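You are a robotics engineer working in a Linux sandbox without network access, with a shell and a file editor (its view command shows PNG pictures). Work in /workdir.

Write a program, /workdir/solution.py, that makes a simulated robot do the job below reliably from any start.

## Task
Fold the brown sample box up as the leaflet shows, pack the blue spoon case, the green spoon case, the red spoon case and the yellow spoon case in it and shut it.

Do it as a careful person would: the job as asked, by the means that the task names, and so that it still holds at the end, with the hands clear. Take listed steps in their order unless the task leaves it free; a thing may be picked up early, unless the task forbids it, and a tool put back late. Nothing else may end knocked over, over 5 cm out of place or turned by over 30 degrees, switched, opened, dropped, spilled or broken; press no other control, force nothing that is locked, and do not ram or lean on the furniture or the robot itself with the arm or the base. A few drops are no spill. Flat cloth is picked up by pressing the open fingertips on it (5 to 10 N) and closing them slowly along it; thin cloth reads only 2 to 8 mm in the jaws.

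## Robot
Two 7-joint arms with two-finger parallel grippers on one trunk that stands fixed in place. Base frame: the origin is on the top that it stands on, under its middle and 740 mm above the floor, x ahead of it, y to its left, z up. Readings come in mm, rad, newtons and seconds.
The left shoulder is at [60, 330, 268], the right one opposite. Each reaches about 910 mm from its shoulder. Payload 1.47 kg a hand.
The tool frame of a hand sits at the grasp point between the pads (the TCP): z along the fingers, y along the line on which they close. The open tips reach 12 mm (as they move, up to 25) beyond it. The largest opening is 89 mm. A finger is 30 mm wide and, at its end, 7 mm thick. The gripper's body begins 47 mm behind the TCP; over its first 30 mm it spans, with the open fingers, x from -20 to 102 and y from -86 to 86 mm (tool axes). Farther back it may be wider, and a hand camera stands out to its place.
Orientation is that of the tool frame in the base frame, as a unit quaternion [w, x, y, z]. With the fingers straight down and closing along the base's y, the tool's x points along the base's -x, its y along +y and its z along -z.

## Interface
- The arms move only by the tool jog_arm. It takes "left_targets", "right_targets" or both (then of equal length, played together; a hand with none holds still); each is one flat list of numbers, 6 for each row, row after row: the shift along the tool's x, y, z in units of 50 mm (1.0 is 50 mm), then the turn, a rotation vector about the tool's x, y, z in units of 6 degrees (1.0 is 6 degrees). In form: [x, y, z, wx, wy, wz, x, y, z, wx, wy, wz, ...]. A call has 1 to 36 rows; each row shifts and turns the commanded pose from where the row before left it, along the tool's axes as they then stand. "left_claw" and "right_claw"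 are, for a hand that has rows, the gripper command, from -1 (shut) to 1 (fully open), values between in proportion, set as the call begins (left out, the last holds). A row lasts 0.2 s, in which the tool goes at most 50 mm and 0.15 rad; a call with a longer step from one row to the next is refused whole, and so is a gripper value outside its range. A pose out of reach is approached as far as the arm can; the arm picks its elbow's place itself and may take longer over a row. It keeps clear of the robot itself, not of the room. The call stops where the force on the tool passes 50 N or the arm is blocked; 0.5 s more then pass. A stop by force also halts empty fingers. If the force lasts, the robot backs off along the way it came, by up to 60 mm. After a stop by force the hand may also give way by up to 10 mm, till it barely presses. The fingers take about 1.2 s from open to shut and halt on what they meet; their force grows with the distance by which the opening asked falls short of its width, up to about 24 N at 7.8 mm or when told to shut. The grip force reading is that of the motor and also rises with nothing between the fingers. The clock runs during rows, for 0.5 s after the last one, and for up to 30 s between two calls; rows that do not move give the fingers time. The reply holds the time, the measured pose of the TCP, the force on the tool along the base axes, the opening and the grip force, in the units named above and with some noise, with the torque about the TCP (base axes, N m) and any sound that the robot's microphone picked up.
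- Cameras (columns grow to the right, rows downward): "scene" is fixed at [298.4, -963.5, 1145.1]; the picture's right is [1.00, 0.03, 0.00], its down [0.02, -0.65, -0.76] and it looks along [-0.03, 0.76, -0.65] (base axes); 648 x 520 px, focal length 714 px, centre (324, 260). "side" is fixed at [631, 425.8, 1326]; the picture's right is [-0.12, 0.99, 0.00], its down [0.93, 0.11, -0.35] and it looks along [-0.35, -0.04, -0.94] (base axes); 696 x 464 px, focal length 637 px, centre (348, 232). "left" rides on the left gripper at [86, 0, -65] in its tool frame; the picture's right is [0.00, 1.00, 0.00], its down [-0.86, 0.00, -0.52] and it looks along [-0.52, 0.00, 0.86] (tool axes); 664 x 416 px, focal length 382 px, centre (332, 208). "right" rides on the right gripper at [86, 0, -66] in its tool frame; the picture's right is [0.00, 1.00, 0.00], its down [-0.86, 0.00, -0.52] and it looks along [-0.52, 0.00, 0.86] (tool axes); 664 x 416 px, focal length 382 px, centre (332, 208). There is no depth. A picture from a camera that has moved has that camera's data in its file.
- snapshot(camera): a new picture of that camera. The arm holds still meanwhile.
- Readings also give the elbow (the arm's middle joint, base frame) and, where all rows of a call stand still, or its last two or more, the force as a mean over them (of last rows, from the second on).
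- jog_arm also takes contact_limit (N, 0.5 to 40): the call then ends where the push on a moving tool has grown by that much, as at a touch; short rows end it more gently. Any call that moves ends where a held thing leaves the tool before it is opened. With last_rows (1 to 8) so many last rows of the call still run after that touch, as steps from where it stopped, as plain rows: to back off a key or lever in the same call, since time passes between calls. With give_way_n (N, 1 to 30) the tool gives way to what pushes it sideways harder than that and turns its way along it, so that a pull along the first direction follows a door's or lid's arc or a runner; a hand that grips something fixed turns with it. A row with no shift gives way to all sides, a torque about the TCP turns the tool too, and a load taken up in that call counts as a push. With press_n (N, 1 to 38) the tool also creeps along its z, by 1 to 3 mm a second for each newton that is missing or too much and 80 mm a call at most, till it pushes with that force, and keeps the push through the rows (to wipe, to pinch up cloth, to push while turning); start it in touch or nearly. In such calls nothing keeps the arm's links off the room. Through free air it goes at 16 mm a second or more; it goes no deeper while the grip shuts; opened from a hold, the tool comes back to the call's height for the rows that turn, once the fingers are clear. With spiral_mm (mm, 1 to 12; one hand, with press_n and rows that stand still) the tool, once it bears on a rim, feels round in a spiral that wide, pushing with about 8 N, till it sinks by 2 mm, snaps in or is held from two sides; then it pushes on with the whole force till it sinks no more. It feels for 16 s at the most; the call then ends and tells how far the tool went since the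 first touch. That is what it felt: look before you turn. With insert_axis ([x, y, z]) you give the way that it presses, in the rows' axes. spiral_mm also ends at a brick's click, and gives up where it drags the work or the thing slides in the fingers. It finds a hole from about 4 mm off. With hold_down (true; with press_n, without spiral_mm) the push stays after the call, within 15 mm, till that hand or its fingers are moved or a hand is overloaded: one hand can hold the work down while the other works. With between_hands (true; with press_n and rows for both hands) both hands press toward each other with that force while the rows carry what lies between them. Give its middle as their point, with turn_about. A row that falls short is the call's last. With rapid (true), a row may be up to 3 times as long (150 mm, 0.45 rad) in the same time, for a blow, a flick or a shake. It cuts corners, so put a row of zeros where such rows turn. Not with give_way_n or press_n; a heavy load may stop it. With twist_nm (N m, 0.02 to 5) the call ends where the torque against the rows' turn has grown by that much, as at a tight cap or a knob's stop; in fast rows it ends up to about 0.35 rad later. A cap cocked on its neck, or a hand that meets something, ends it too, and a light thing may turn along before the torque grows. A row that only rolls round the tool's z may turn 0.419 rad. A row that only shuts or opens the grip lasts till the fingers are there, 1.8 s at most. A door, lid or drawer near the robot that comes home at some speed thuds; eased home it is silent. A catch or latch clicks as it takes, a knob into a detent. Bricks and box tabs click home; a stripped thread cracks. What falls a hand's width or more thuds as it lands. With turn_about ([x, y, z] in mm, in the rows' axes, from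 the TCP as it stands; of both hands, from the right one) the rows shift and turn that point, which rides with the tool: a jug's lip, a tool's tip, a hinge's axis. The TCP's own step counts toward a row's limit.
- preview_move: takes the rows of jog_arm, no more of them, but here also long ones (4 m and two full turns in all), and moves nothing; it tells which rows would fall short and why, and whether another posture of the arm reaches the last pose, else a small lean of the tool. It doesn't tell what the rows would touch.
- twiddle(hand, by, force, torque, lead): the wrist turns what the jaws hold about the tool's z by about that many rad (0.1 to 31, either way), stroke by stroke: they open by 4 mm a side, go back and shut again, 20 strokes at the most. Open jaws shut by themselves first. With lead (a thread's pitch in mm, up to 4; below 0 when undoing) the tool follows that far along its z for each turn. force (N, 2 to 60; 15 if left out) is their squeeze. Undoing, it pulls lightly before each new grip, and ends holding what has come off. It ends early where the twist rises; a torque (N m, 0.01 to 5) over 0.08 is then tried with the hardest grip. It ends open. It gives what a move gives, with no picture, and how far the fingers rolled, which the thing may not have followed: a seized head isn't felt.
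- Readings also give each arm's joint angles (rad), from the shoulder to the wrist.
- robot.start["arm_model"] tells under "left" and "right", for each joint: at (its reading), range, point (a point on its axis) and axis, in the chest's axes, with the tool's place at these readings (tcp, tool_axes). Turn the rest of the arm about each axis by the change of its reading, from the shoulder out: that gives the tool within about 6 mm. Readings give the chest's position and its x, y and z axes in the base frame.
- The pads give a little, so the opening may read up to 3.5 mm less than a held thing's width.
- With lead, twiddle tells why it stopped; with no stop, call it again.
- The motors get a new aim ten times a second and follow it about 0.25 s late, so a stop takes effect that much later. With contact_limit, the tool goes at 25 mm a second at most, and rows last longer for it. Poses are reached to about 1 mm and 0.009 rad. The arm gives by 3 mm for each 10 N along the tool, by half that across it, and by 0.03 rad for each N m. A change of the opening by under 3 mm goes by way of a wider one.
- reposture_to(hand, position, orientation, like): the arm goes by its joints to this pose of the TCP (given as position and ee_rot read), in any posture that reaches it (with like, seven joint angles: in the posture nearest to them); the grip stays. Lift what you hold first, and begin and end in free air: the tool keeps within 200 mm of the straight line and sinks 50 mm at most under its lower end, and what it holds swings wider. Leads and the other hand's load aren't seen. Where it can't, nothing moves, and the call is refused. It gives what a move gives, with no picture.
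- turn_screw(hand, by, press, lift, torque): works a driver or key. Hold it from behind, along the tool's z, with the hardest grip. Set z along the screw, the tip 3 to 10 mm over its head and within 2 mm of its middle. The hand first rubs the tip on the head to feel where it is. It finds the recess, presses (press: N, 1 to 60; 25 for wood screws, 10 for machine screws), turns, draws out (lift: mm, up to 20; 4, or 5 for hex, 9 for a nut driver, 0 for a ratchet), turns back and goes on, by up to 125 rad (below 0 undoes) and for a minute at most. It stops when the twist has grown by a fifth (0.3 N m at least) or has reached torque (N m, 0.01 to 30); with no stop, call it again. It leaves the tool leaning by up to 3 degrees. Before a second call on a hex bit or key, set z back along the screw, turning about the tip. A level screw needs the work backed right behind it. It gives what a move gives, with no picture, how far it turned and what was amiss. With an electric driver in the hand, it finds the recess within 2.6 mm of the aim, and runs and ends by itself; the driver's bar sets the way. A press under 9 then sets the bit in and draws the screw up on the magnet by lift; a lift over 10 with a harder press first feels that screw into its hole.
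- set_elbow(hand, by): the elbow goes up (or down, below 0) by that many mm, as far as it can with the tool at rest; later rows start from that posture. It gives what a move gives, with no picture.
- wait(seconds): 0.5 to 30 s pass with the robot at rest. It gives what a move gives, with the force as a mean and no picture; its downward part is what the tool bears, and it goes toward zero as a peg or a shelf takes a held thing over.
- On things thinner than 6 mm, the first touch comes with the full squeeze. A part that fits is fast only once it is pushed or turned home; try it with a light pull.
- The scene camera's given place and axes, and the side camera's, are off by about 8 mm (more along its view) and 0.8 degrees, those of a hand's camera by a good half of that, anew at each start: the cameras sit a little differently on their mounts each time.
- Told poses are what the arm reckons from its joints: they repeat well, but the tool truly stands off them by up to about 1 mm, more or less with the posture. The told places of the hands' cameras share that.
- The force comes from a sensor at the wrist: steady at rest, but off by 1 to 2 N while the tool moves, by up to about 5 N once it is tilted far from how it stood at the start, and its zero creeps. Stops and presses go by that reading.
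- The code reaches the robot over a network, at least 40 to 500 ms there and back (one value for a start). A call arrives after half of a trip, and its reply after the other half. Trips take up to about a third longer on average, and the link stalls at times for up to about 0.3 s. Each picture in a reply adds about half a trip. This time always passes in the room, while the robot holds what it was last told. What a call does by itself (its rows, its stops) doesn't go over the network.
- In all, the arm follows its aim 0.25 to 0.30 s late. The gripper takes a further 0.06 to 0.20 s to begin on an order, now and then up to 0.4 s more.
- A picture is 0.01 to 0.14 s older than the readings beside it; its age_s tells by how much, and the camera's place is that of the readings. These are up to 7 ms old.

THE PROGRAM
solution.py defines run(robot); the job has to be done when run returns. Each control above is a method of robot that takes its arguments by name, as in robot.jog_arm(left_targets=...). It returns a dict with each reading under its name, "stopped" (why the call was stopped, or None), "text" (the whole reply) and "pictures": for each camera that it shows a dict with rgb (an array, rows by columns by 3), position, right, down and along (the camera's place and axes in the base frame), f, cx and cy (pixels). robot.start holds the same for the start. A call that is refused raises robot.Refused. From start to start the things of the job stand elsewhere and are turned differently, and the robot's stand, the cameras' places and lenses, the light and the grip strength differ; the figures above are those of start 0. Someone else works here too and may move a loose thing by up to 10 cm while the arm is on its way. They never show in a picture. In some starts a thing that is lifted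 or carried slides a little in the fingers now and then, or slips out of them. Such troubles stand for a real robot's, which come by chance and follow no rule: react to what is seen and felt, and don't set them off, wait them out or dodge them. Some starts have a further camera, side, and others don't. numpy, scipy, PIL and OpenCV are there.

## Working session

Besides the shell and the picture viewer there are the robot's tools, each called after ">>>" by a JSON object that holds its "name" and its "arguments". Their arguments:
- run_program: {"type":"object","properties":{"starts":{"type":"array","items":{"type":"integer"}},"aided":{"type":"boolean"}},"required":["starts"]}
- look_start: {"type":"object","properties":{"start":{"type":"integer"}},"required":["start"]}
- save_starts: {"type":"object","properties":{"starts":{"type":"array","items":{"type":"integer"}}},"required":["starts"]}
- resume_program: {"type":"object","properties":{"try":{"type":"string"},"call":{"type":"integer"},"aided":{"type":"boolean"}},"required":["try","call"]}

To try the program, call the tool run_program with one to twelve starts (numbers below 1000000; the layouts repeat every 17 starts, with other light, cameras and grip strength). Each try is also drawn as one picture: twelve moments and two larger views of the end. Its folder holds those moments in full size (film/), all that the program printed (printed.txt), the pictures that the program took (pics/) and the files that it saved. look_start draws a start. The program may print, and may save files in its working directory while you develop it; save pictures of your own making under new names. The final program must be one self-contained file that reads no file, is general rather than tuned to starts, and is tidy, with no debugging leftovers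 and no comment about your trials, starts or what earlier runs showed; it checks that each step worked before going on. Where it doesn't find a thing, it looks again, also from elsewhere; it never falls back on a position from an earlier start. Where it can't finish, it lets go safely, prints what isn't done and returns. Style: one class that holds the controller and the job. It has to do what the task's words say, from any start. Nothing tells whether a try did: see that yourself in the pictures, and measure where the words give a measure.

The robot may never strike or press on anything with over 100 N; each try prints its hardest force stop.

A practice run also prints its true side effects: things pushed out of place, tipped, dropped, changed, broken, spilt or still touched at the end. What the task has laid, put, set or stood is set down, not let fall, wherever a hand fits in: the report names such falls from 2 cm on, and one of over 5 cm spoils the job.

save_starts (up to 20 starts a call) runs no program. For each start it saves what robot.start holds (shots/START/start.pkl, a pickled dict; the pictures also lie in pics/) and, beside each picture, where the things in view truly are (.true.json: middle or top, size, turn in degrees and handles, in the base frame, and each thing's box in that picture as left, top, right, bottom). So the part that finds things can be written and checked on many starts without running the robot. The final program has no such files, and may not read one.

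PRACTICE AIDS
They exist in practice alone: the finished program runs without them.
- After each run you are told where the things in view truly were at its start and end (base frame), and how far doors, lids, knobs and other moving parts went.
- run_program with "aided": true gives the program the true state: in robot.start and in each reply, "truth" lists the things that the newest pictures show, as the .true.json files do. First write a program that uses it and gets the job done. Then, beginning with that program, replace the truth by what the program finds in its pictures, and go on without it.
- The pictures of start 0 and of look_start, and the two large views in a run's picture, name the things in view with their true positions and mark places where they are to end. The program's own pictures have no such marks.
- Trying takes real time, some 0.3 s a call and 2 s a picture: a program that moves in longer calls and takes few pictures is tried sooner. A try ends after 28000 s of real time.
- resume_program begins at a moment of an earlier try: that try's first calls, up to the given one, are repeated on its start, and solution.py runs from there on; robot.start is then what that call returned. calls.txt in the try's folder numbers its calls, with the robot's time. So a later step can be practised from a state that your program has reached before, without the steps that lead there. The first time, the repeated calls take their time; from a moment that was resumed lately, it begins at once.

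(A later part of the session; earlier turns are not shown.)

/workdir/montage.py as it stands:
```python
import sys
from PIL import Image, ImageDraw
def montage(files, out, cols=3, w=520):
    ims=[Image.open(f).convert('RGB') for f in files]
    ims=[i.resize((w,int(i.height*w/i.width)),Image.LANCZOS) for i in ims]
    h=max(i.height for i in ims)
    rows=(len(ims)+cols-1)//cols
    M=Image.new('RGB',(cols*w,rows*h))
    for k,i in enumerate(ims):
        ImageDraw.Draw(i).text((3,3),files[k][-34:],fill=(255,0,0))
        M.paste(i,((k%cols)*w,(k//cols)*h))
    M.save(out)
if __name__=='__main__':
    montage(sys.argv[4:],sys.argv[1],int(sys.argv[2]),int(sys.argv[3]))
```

View /workdir/v/m1.png

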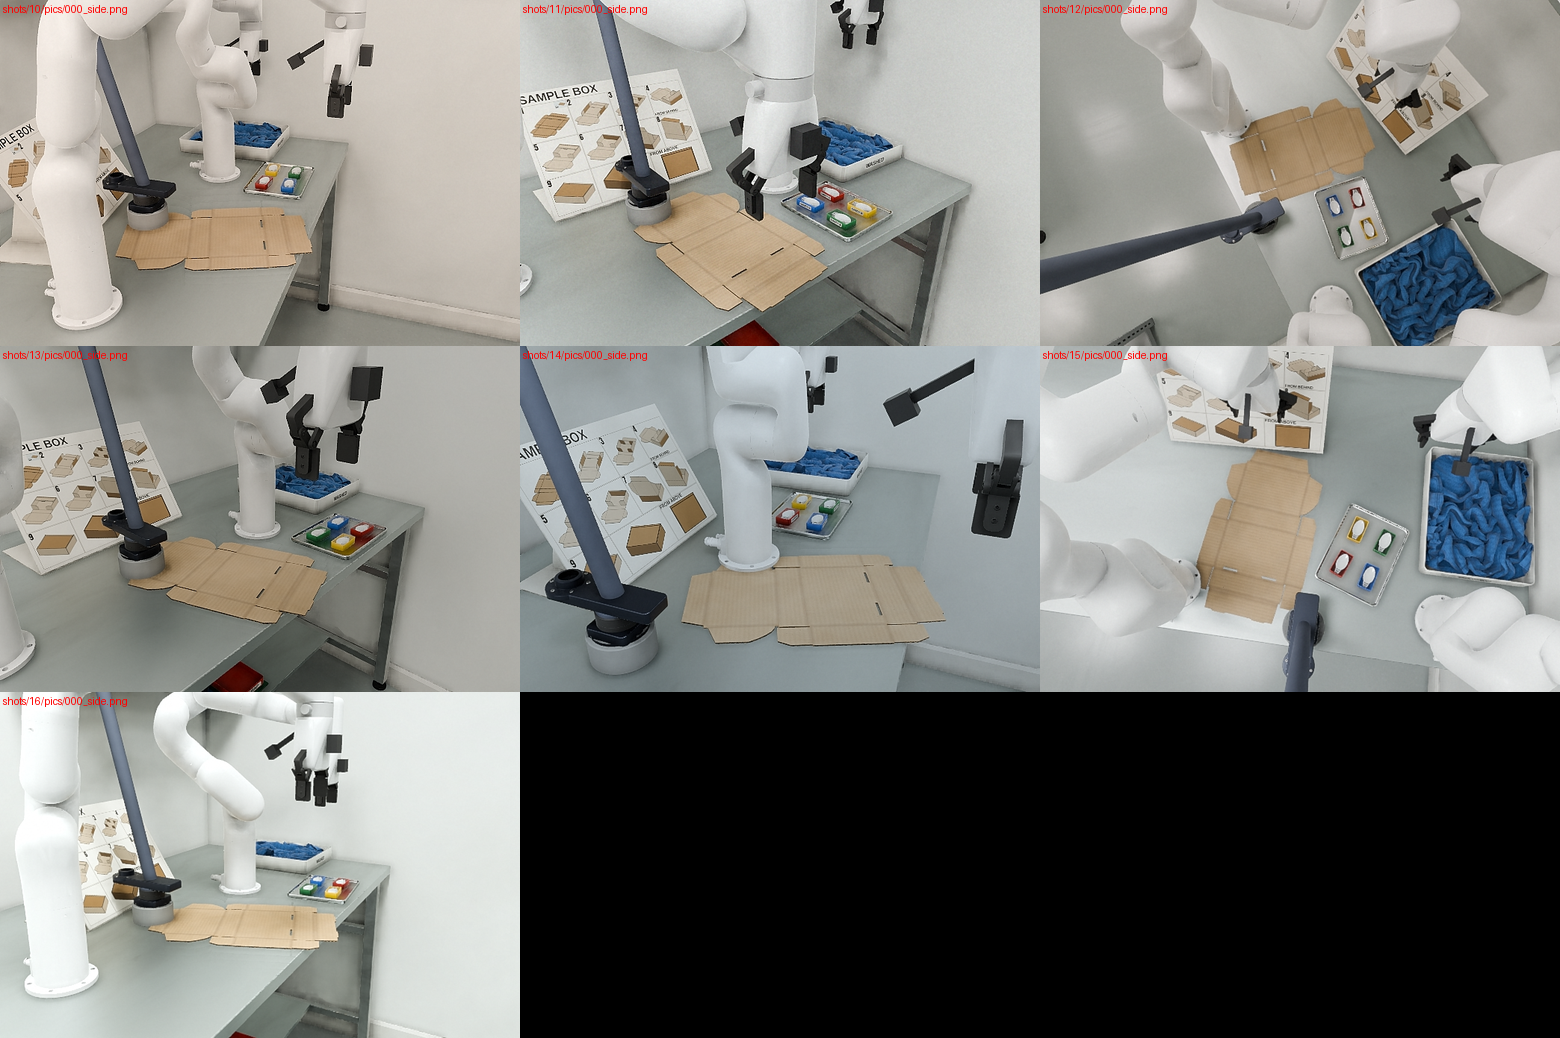

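View /workdir/v/m2.png

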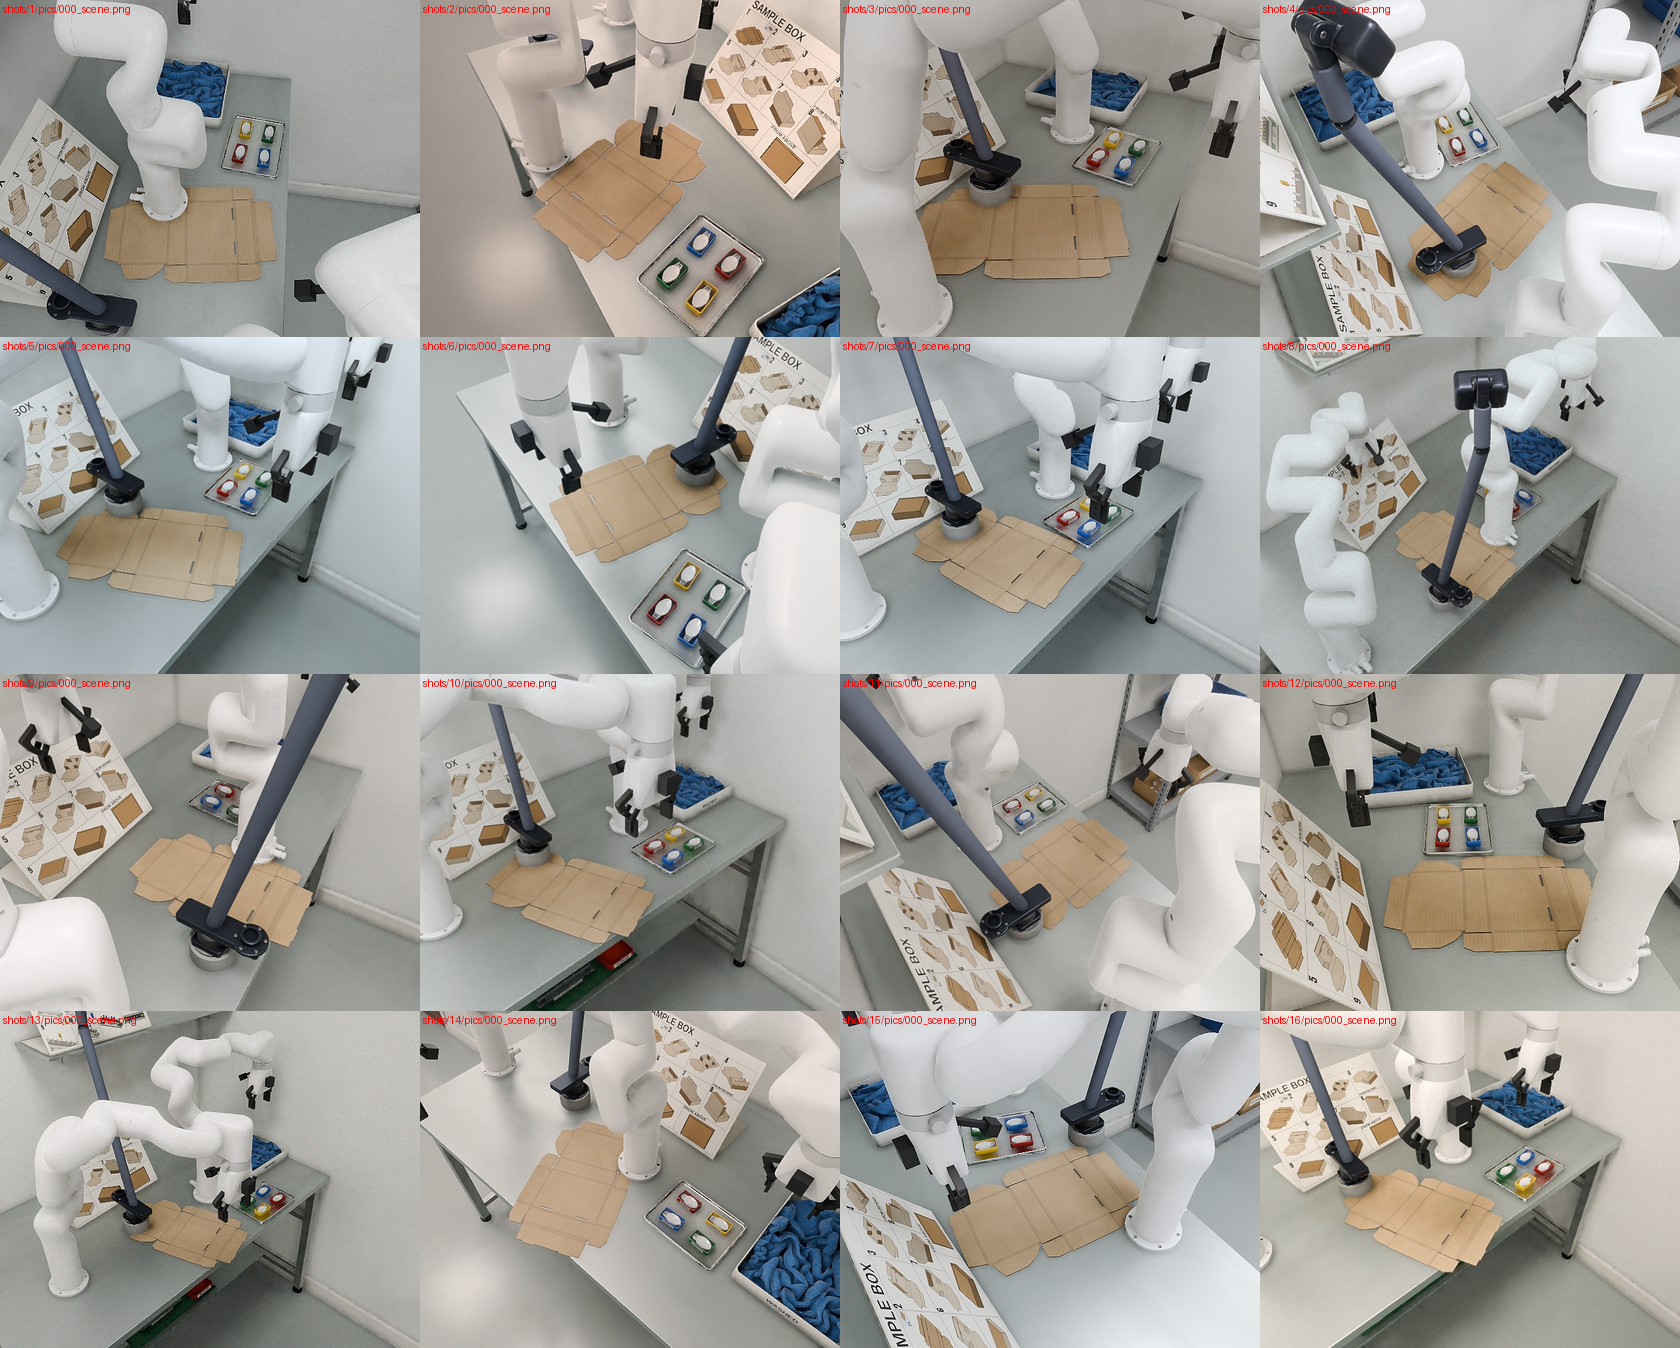

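```bash
cd /workdir; python3 montage.py v/m2.png 4 420 shots/{1,2,3,4,5,6,7,8,9,10,11,12,13,14,15,16}/pics/000_left.png; python3 montage.py v/m1.png 4 420 shots/{1,2,3,4,5,6,7,8,9,10,11,12,13,14,15,16}/pics/000_right.png
```

```text
(no output)
```

View /workdir/v/m2.png

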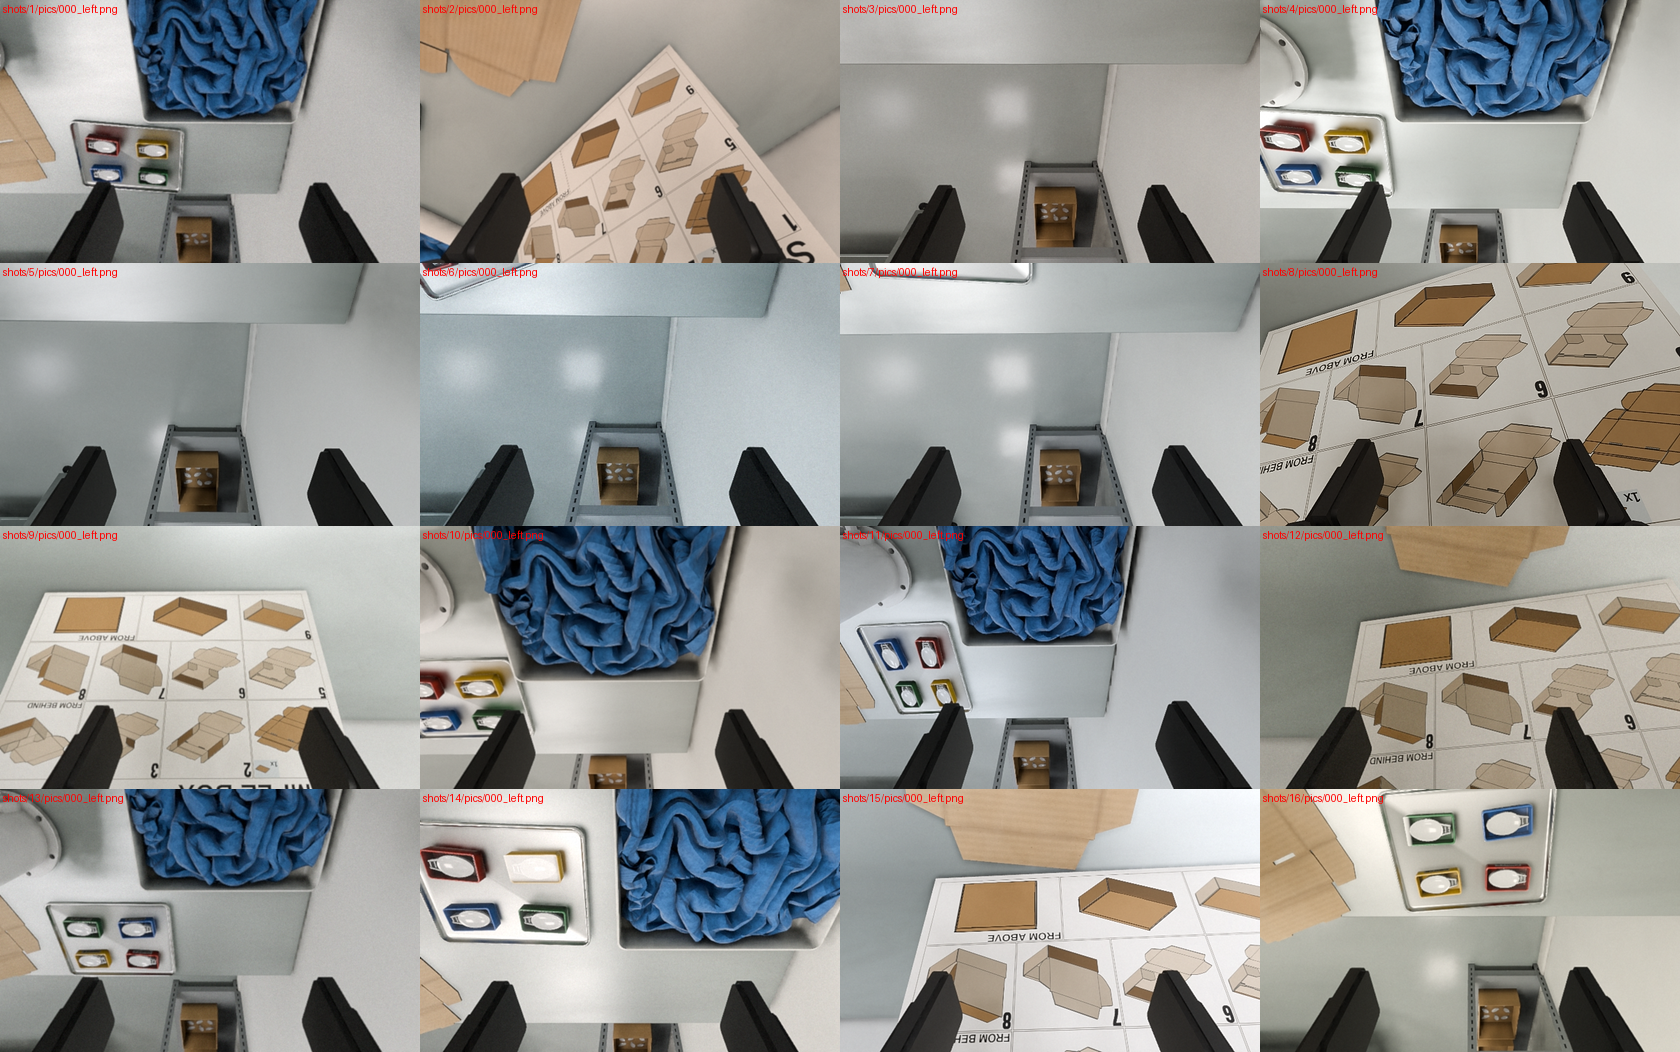

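```bash
mkdir -p /workdir/dev; cd /workdir; cat > dev/base.py <<'EOF'
import numpy as np, cv2, time
from scipy.spatial.transform import Rotation as Rot, Slerp
from PIL import Image
np.set_printoptions(precision=1, suppress=True, linewidth=200)

def unit(v):
    v=np.asarray(v,float); return v/np.linalg.norm(v)
def quat_R(q): return Rot.from_quat([q[1],q[2],q[3],q[0]]).as_matrix()
def R_quat(R):
    q=Rot.from_matrix(R).as_quat(); return [float(q[3]),float(q[0]),float(q[1]),float(q[2])]
def rot(axis,deg): return Rot.from_rotvec(unit(axis)*np.radians(deg)).as_matrix()
def frame(z,x):
    z=unit(z); x=np.asarray(x,float); x=unit(x-z*(x@z)); return np.column_stack([x,np.cross(z,x),z])
DOWN=np.array([[-1.,0,0],[0,1,0],[0,0,-1]])
class B:
    def __init__(s,robot):
        s.r=robot; s.last=robot.start; s.n=0
    def pose(s,h): return np.array(s.last[h+'_position'],float), quat_R(s.last[h+'_ee_rot'])
    def rows(s,h,wps,step=45,turn=0.14):
        p,R=s.pose(h); out=[]
        for q,Q in wps:
            q=np.asarray(q,float); Q=R if Q is None else Q
            rv=Rot.from_matrix(R.T@Q).as_rotvec()
            n=max(1,int(np.ceil(max(np.linalg.norm(q-p)/step,np.linalg.norm(rv)/turn))))
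            d=(q-p)/n; dR=Rot.from_rotvec(rv/n).as_matrix()
            for i in range(n):
                out.append(list(R.T@d/50)+list(np.degrees(rv/n)/6)); R=R@dR
            p=q;R=Q
        return out
    def go(s,h,wps,claw=None,step=45,turn=0.14,say=True,**kw):
        rows=s.rows(h,wps,step,turn)
        while rows:
            a={h+'_targets':[float(x) for r in rows[:36] for x in r]}; rows=rows[36:]
            if claw is not None: a[h+'_claw']=claw
            s.last=s.r.jog_arm(**a,**kw)
            if s.last['stopped']: break
        if say:
            print(h,'->',np.array(wps[-1][0],float),'at',s.pose(h)[0],'F',s.last[h+'_ft_force'],'gap',s.last[h+'_finger_gap'],s.last['stopped'])
        return s.last
    def snap(s,c,name=None):
        o=s.r.snapshot(camera=c); p=o['pictures'][c]
        if name: Image.fromarray(p['rgb']).save(name+'.png')
        return o
EOF
cat > dev/e1.py <<'EOF'
def run(robot):
    b=B(robot)
    print([k for k in robot.start])
    print([t['name'] for t in robot.start['truth']])
    p,R=b.pose('left')
    o=b.go('left',[(p+[-20,0,30],R@rot([0,1,0],-15))])
    print(o['text']); print(o.keys(), o['pictures'].keys())
    o=b.snap('left'); print(o['text'])
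    for dy in (-90,0,90):
      for dx,dz in ((40,30),(-50,-60)):
        o=b.go('left',[(p+[dx,dy,dz],R@rot([0,1,0],-20))])
        b.snap('left')
    o=robot.preview_move(left_targets=[0,0,0,0,0,0, 20,0,0,0,0,0]); print(o)
EOF
cat dev/base.py dev/e1.py > solution.py
```

```text
(no output)
```

>>> {"name": "run_program", "arguments": {"starts": [9], "aided": true}}

```text
start 9: the program ran to its end; ended at 10 s after 15 calls; force stops 0; side effects: none; picture: runs/002_start9/film.png
truly, at the start (base frame, mm): brown sample box middle [32.0, -169.0, 2.0], turned -89.0 degrees; blue spoon case middle [265.0, -446.0, 14.0], turned 177.0 degrees; brown sample box inside top [33.0, -169.0, 3.0], turned -89.0 degrees; green spoon case middle [167.0, -437.0, 14.0], turned 172.0 degrees; red spoon case middle [257.0, -520.0, 14.0], turned 170.0 degrees; yellow spoon case middle [160.0, -510.0, 14.0], turned 176.0 degrees; box leaflet middle [502.0, -120.0, 133.0], turned -89.0 degrees; blue t-shirt middle [281.0, -751.0, 22.0], its own corners (two of the hem, then the upper outer ends) [[440.0, -860.0, 40.0], [171.0, -851.0, 34.0], [124.0, -728.0, 20.0], [419.0, -705.0, 36.0]], the middle of its top edge [246.0, -626.0, 44.0], 23% lying open; laundry basket middle [285.0, -750.0, 25.0], turned -90.0 degrees; brown sample box lid flap middle [287.0, -164.0, 2.0], turned to 0.0 degrees (shut 90.0, open 0.0); brown sample box left lid wing middle [208.0, -61.0, 2.0], turned to 0.0 degrees (shut 90.0, open 0.0); brown sample box lid middle [207.0, -166.0, 2.0], turned to -0.0 degrees (shut 90.0, open 0.0); steel tray middle [212.0, -478.0, 6.0], turned 174.0 degrees; brown sample box left back ear middle [119.0, -52.0, 2.0], turned to 0.0 degrees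 (shut 90.0, open 0.0); brown sample box right lid wing middle [212.0, -270.0, 2.0], turned to 0.0 degrees (shut 90.0, open 0.0); brown sample box back wall middle [122.0, -167.0, 2.0], turned to -0.0 degrees (shut 90.0, open 0.0)
truly, at the end (base frame, mm): brown sample box middle [32.0, -169.0, 2.0], turned -89.0 degrees; blue spoon case middle [265.0, -446.0, 14.0], turned 177.0 degrees; brown sample box inside top [33.0, -169.0, 3.0], turned -89.0 degrees; green spoon case middle [167.0, -437.0, 14.0], turned 172.0 degrees; red spoon case middle [257.0, -520.0, 14.0], turned 170.0 degrees; yellow spoon case middle [160.0, -510.0, 14.0], turned 176.0 degrees; box leaflet middle [502.0, -120.0, 133.0], turned -89.0 degrees; brown sample box left lid wing middle [208.0, -61.0, 2.0], turned to 0.0 degrees (shut 90.0, open 0.0); blue t-shirt middle [281.0, -751.0, 22.0], its own corners (two of the hem, then the upper outer ends) [[440.0, -860.0, 40.0], [171.0, -851.0, 34.0], [124.0, -728.0, 20.0], [419.0, -705.0, 36.0]], the middle of its top edge [246.0, -626.0, 44.0], 23% lying open; laundry basket middle [285.0, -750.0, 25.0], turned -90.0 degrees; brown sample box lid flap middle [287.0, -164.0, 2.0], turned to 0.0 degrees (shut 90.0, open 0.0); brown sample box lid middle [207.0, -166.0, 2.0], turned to -0.0 degrees (shut 90.0, open 0.0); brown sample box left back ear middle [119.0, -52.0, 2.0], turned to 0.0 degrees (shut 90.0, open 0.0); steel tray middle [212.0, -478.0, 6.0], turned 174.0 degrees; brown sample box back wall middle [122.0, -167.0, 2.0], turned to -0.0 degrees (shut 90.0, open 0.0); brown sample box left side middle [29.0, -54.0, 2.0], turned to 0.0 degrees (shut 90.0, open 0.0)
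truly, parts that move: brown sample box lid flap turns from 90 (shut) to 0 (open) degrees: 0 at the start, 0 to 0 on the way, 0 at the end; brown sample box left lid wing turns from 90 (shut) to 0 (open) degrees: 0 at the start, 0 to 0 on the way, 0 at the end; brown sample box lid turns from 90 (shut) to 0 (open) degrees: -0 at the start, -0 to -0 on the way, -0 at the end; brown sample box left back ear turns from 90 (shut) to 0 (open) degrees: 0 at the start, 0 to 0 on the way, 0 at the end; brown sample box right lid wing turns from 90 (shut) to 0 (open) degrees: 0 at the start, 0 to 0 on the way, 0 at the end; brown sample box back wall turns from 90 (shut) to 0 (open) degrees: -0 at the start, -0 to -0 on the way, -0 at the end; brown sample box right back ear turns from 90 (shut) to 0 (open) degrees: 0 at the start, 0 to 0 on the way, 0 at the end; brown sample box left side turns from 90 (shut) to 0 (open) degrees: 0 at the start, 0 to 0 on the way, 0 at the end
ample box inside', 'top': [33.0, -169.0, 3.0], 'size': [156.0, 96.0], 'yaw': -89.0}, {'name': 'green spoon case', 'centre': [167.0, -437.0, 14.0], 'size': [62.0, 36.0, 19.0], 'yaw': 172.0, 'tilt': 0, 'foot_top_z': [4.0, 23.0]}, {'name': 'red spoon case', 'centre': [257.0, -520.0, 14.0], 'size': [62.0, 36.0, 19.0], 'yaw': 170.0, 'tilt': 0, 'foot_top_z': [4.0, 23.0]}, {'name': 'yellow spoon case', 'centre': [160.0, -510.0, 14.0], 'size': [62.0, 36.0, 19.0], 'yaw': 176.0, 'tilt': 0, 'foot_top_z': [4.0, 23.0]}, {'name': 'box leaflet', 'centre': [502.0, -120.0, 133.0], 'size': [420.0, 193.0, 265.0], 'yaw': -89.0, 'tilt': 0, 'foot_top_z': [0.0, 265.0]}, {'name': 'brown sample box left lid wing', 'centre': [208.0, -61.0, 2.0], 'handles': [[218.0, -47.0, 2.0]], 'moves': 'turns', 'axis': [1.0, 0.02, 0.0], 'pivot':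 [205.0, -79.0, 2.0], 'now': 0.0, 'shut_open': [90.0, 0.0]}, {'name': 'blue t-shirt', 'centre': [281.0, -751.0, 22.0], 'corners': [[151.0, -621.0, 11.0], [148.0, -879.0, 14.0], [445.0, -878.0, 6.0], [415.0, -625.0, 5.0]], 'top_z': 73.0, 'own_corners': [[440.0, -860.0, 40.0], [171.0, -851.0, 34.0], [124.0, -728.0, 20.0], [419.0, -705.0, 36.0]], 'lies_open': 0.23, 'neck': [246.0, -626.0, 44.0]}, {'name': 'laundry basket', 'centre': [285.0, -750.0, 25.0], 'size': [265.0, 330.0, 50.0], 'yaw': -90.0, 'tilt': 0, 'foot_top_z': [0.0, 50.0]}, {'name': 'brown sample box lid flap', 'centre': [287.0, -164.0, 2.0], 'handles': [[299.0, -164.0, 2.0]], 'moves': 'turns', 'axis': [0.02, -1.0, 0.0], 'pivot': [268.0, -165.0, 2.0], 'now': 0.0, 'shut_open': [90.0, 0.0]}, {'name': 'brown sample box lid', 'centre': [207.0, -166.0, 2.0], 'moves': 'turns', 'axis': [0.02, -1.0, 0.0], 'pivot': [145.0, -167.0, 2.0], 'now': -0.0, 'shut_open': [90.0, 0.0]}, {'name': 'brown sample box left back ear', 'centre': [119.0, -52.0, 2.0], 'handles': [[139.0, -62.0, 2.0]], 'moves': 'turns', 'axis': [0.02, -1.0, 0.0], 'pivot': [93.0, -52.0, 2.0], 'now': 0.0, 'shut_open': [90.0, 0.0]}, {'name': 'steel tray', 'centre': [212.0, -478.0, 6.0], 'size': [220.0, 170.0, 12.0], 'yaw': 174.0, 'tilt': 0, 'foot_top_z': [0.0, 12.0]}, {'name': 'brown sample box back wall', 'centre': [122.0, -167.0, 2.0], 'moves': 'turns', 'axis': [0.02, -1.0, 0.0], 'pivot': [98.0, -168.0, 2.0], 'now': -0.0, 'shut_open': [90.0, 0.0]}, {'name': 'brown sample box left side', 'centre': [29.0, -54.0, 2.0], 'moves': 'turns', 'axis': [1.0, 0.02, 0.0], 'pivot': [30.0, -78.0, 2.0], 'now': 0.0, 'shut_open': [90.0, 0.0]}], 'pictures': {}}
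```

```bash
cd /workdir; ls runs/002_start9 runs/002_start9/*/; cut -c1-900 runs/002_start9/printed.txt; cat runs/002_start9/calls.txt | cut -c1-200
```

```text
runs/002_start9:
calls.txt
film
film.png
pics
printed.txt
solution.py

runs/002_start9/film/:
00_0s.png
01_0s.png
02_0s.png
03_5s.png
04_5s.png
05_5s.png
06_5s.png
07_5s.png
08_5s.png
09_10s.png
10_10s.png
11_10s.png

runs/002_start9/pics/:
000_left.json
000_left.png
000_right.json
000_right.png
000_scene.json
000_scene.png
000_side.json
000_side.png
002_left.json
002_left.png
004_left.json
004_left.png
006_left.json
006_left.png
009_left.json
009_left.png
011_left.json
011_left.png
013_left.json
013_left.png
015_left.json
015_left.png
['stopped', 'text', 'time_s', 'left_position', 'left_ee_rot', 'left_ft_force', 'left_torque', 'left_finger_gap', 'left_grip_force', 'left_joint angles', 'left_elbow', 'right_position', 'right_ee_rot', 'right_ft_force', 'right_torque', 'right_finger_gap', 'right_grip_force', 'right_joint angles', 'right_elbow', 'chest position', 'chest axes', 'truth', 'pictures', 'arm_model']
['brown sample box', 'blue spoon case', 'brown sample box inside', 'green spoon case', 'red spoon case', 'yellow spoon case', 'box leaflet', 'blue t-shirt', 'laundry basket', 'brown sample box lid flap', 'brown sample box left lid wing', 'brown sample box lid', 'steel tray', 'brown sample box left back ear', 'brown sample box right lid wing', 'brown sample box back wall']
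left -> [366.  -66.9 352. ] at [365.6 -66.9 351.6] F [0.3, -0.7, 0.1] gap 88.7 None
time_s: 1.0
left_position: [365.6, -66.9, 351.6]
left_ee_rot: [0.13, 0.0, 0.992, -0.002]
left_ft_force: [0.3, -0.7, 0.1]
left_torque: [0.08, 0.03, 0.03]
left_finger_gap: 88.7
left_grip_force: 0.0
left_joint angles: [0.85, -0.049, 0.157, 1.792, -0.22, 1.26, -2.082]
left_elbow: [78.9, 295.9, 563.2]
right_position: [67.9, -730.2, 248.2]
right_ee_rot: [-0.001, -0.001, 1.0, 0.001]
right_ft_force: [0.1, 0.1, 0.0]
right_torque: [0.0, 0.01, 0.01]
right_finger_gap: 88.7
right_grip_force: 0.1
right_joint angles: [-1.492, -0.244, -0.054, 2.236, -0.016, 1.15, 1.602]
right_elbow: [56.0, -309.9, 565.1]
left joints allow a turn about the tool's z of: [0.873, -5.061]
chest position: [-0.0, -0.1, 267.9]
chest axes: [[1.0, 0.0, 0.0], [0.0, 1.0, 0.0], [0.0, 0.0, 1.0]]
dict_keys(['stopped', 'text', 'time_s', 'left_position', 'left_ee_rot', 'left_ft_force', 'left_torque', 'left_finger_gap', 'left_grip_force', 'left_joint angles', 'left_elbow', 'right_position', 'right_ee_rot', 'right_ft_force', 'right_torque', 'right_finger_gap', 'right_grip_force', 'right_joint angles', 'right_elbow', "left joints allow a turn about the tool's z of", 'chest position', 'chest axes', 'truth', 'pictures']) dict_keys([])
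taken
left -> [ 426.  -156.9  352. ] at [ 426.1 -156.8  352.1] F [0.0, -0.4, -0.2] gap 88.7 None
left -> [ 336.  -156.9  262. ] at [ 336.  -157.   261.9] F [0.1, -0.2, 0.1] gap 88.7 None
left -> [426.  -66.9 352. ] at [426.6 -66.9 351.8] F [-0.1, -0.4, -0.3] gap 88.7 None
left -> [336.  -66.9 262. ] at [336.2 -67.4 262.5] F [-0.1, -0.3, 0.5] gap 88.7 None
left -> [426.   23.1 352. ] at [426.1  22.8 351.1] F [-0.2, -0.6, 0.1] gap 88.7 None
left -> [336.   23.1 262. ] at [335.4  23.4 262. ] F [-0.3, -0.4, -0.2] gap 88.7 None
{'stopped': None, 'text': "left hand would fall short: row 2 (row 2: the arm would meet the robot's body; short by 765.0 mm and 0.0 rad; no clear posture reaches the last pose from here)", 'left hand would fall short': "row 2 (row 2: the arm would meet the robot's body; short by 765.0 mm and 0.0 rad; no clear posture reaches the last pose from here)", 'truth': [{'name': 'brown sample box', 'centre': [32.0, -169.0, 2.0], 'size': [183.0, 133.0, 3.0], 'yaw': -89.0, 'tilt': 0, 'foot_top_z': [0.0, 3.0]}, {'name': 'blue spoon case', 'centre': [265.0, -446.0, 14.0], 'size': [62.0, 36.0, 19.0], 'yaw': 177.0, 'tilt': 0, 'foot_top_z': [4.0, 23.0]}, {'name': 'brown sample box inside', 'top': [33.0, -169.0, 3.0], 'size': [156.0, 96.0], 'yaw': -89.0}, {'name': 'green spoon case', 'centre': [167.0, -437.0, 14.0], 'size': [62.0, 36.0, 19.0], 'yaw': 172.0, 'tilt': 0, 'foot_top_z': [4.0, 23.0]}, {'name':
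1 1.0 s jog_arm
2 1.1 s snapshot
3 2.3 s jog_arm
4 2.4 s snapshot
5 3.7 s jog_arm
6 3.8 s snapshot
7 5.2 s jog_arm
8 5.3 s snapshot
9 6.5 s jog_arm
10 6.6 s snapshot
11 8.3 s jog_arm
12 8.3 s snapshot
13 9.6 s jog_arm
14 9.6 s snapshot
15 9.7 s preview_move
```

```bash
cd /workdir; python3 - <<'EOF'
from PIL import Image
fs=['004','009','013','006','011','015']
M=Image.new('RGB',(664*3,416*2))
for k,f in enumerate(fs):
    M.paste(Image.open(f'runs/002_start9/pics/{f}_left.png').rotate(180),((k%3)*664,(k//3)*416))
M.save('v/m1.png')
EOF
```

```text
(no output)
```

View /workdir/v/m1.png

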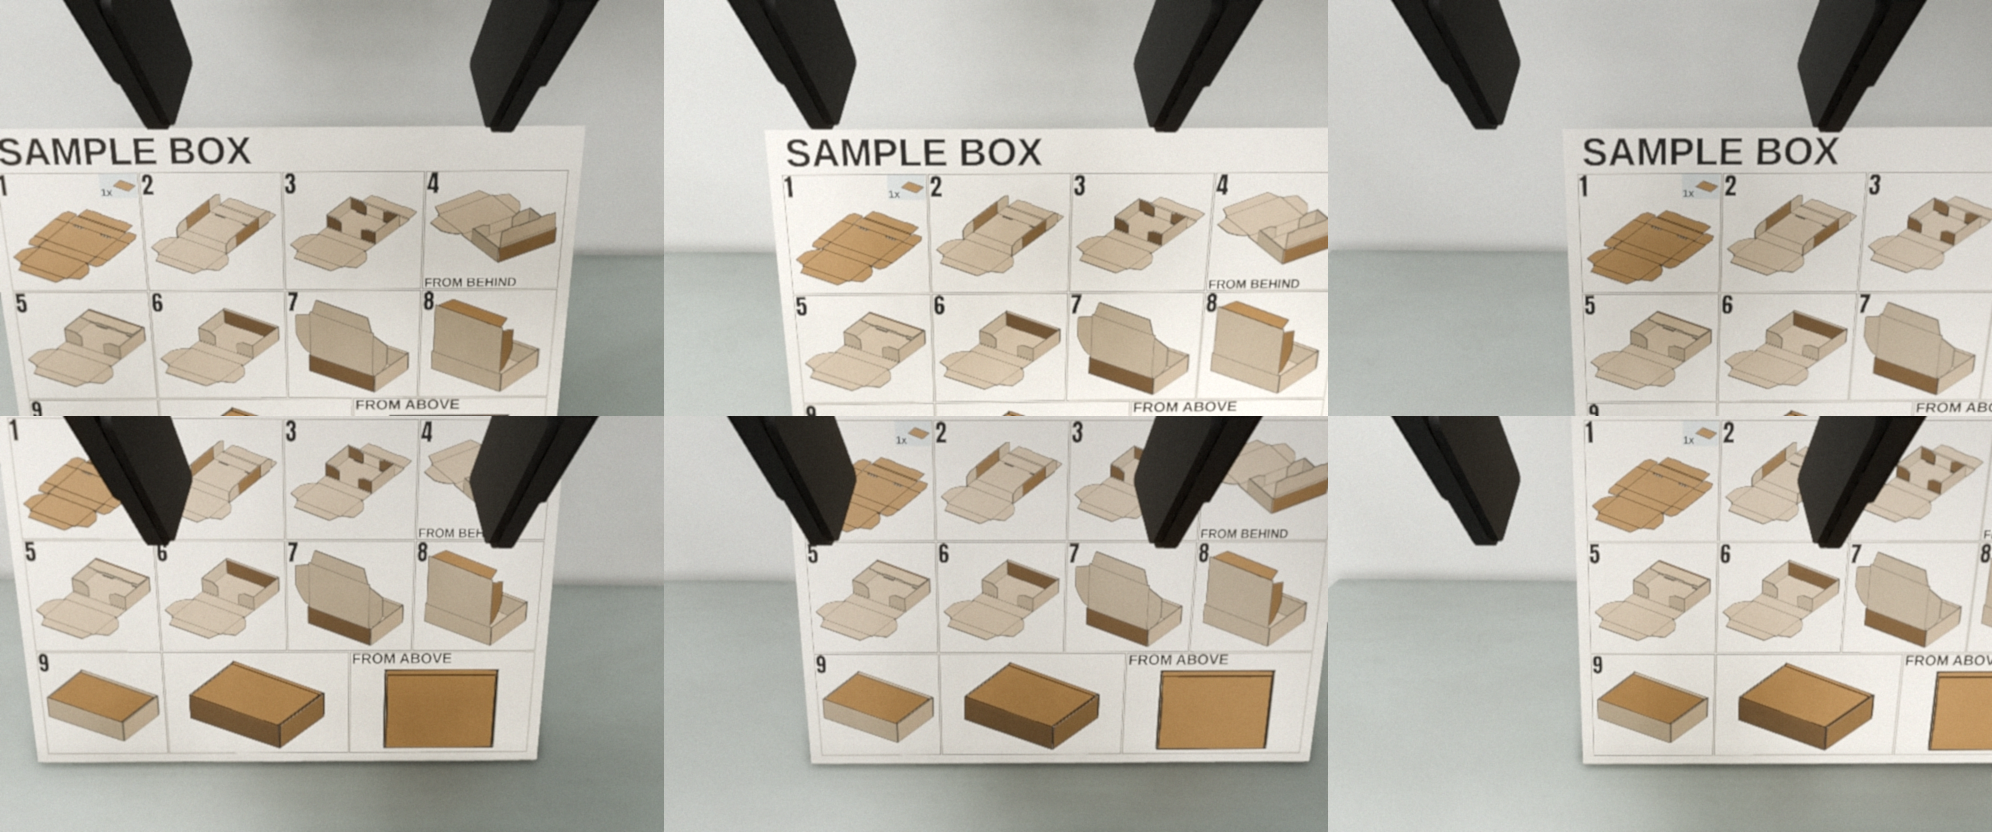

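```bash
cd /workdir; python3 - <<'EOF'
from PIL import Image
i=Image.open('runs/002_start9/pics/004_left.png').rotate(180).crop((0,165,590,410)).resize((590*3,245*3),Image.LANCZOS)
i.save('v/m1.png')
EOF
```

```text
(no output)
```

View /workdir/v/m1.png

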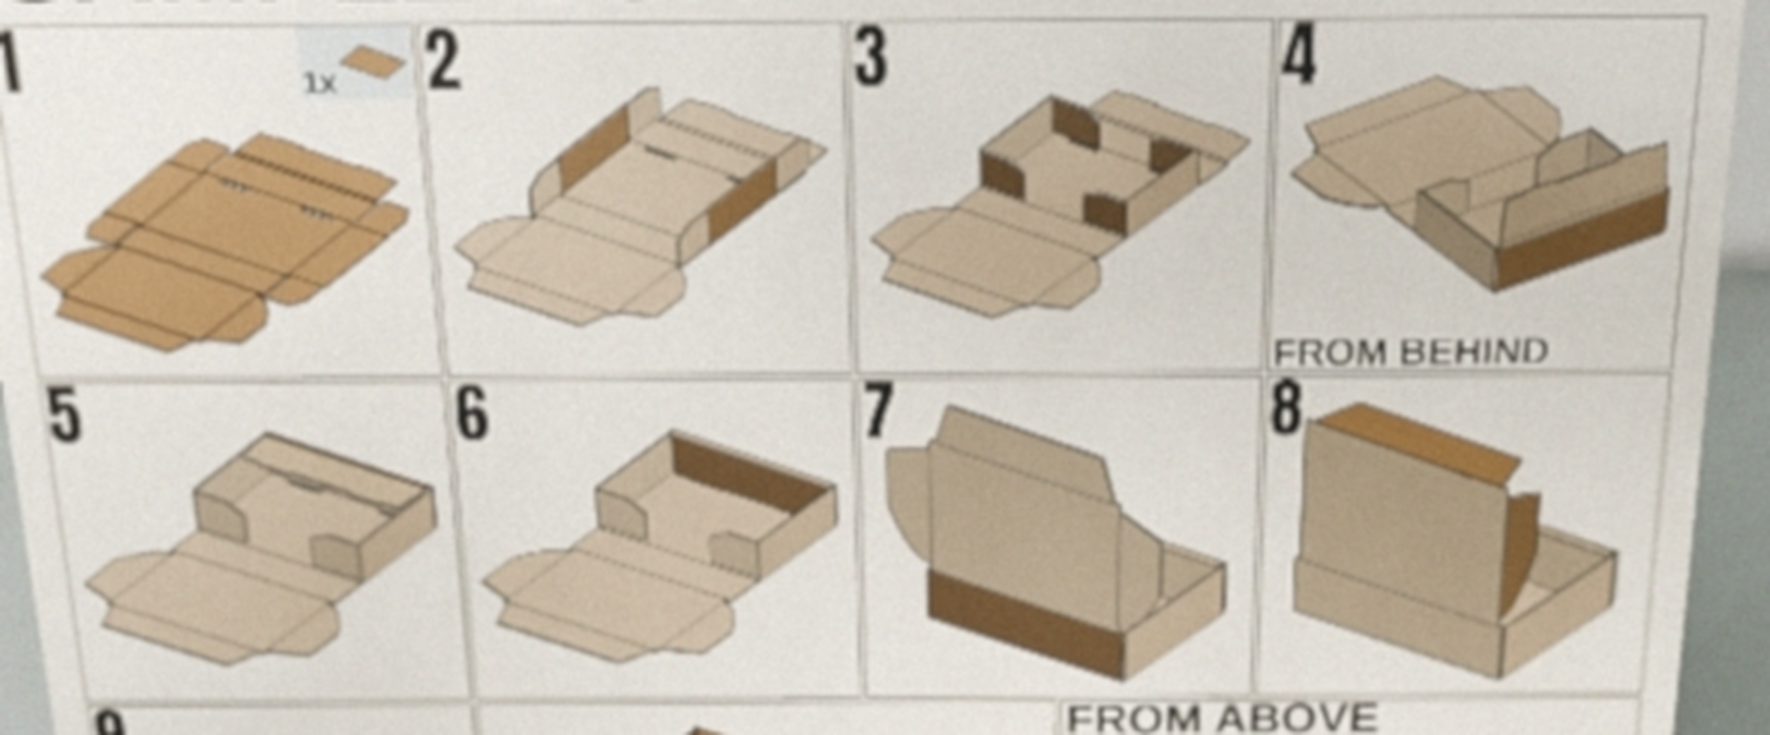

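```bash
cd /workdir; cat > dev/ortho.py <<'EOF'
import numpy as np, cv2, json, pickle
from PIL import Image
def load(path):
    c=json.load(open(path+'.json'))
    c={k:(np.array(v) if isinstance(v,list) else v) for k,v in c.items()}
    c['rgb']=np.array(Image.open(path+'.png').convert('RGB')); return c
def proj(c,P):
    d=np.asarray(P,float)-c['position']; z=d@c['along']
    return np.stack([c['cx']+c['f']*(d@c['right'])/z, c['cy']+c['f']*(d@c['down'])/z],-1), z
def ortho(c,x0,x1,y0,y1,res,z=0):
    # rows: x decreasing; cols: y decreasing
    X,Y=np.meshgrid(np.arange(x1,x0,-res),np.arange(y1,y0,-res),indexing='ij')
    uv,d=proj(c,np.stack([X,Y,X*0+z],-1)); uv[d<=0]=-10
    return cv2.remap(c['rgb'],(uv[...,0]-.5).astype('f'),(uv[...,1]-.5).astype('f'),cv2.INTER_CUBIC)
if __name__=='__main__':
    T=[]
    for s in range(17):
        a=load(f'shots/{s}/pics/000_scene'); 
        o=ortho(a,-400,800,-900,900,4)
        for x in range(-400,801,200): cv2.line(o,(0,(800-x)//4),(450,(800-x)//4),(255,255,0) if x==0 else (120,120,120),1)
        for y in range(-800,801,200): cv2.line(o,((900-y)//4,0),((900-y)//4,300),(255,255,0) if y==0 else (120,120,120),1)
        for y in (330,-330): cv2.circle(o,((900-y)//4,(800-60)//4),16,(255,0,0),1)
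        cv2.putText(o,str(s),(5,25),0,0.9,(255,0,0),2)
        T.append(o)
    T+= [T[0]*0]*3
    Image.fromarray(np.vstack([np.hstack(T[i:i+4]) for i in range(0,20,4)])).save('v/m1.png')
EOF
python3 dev/ortho.py
```

```text
(no output)
```

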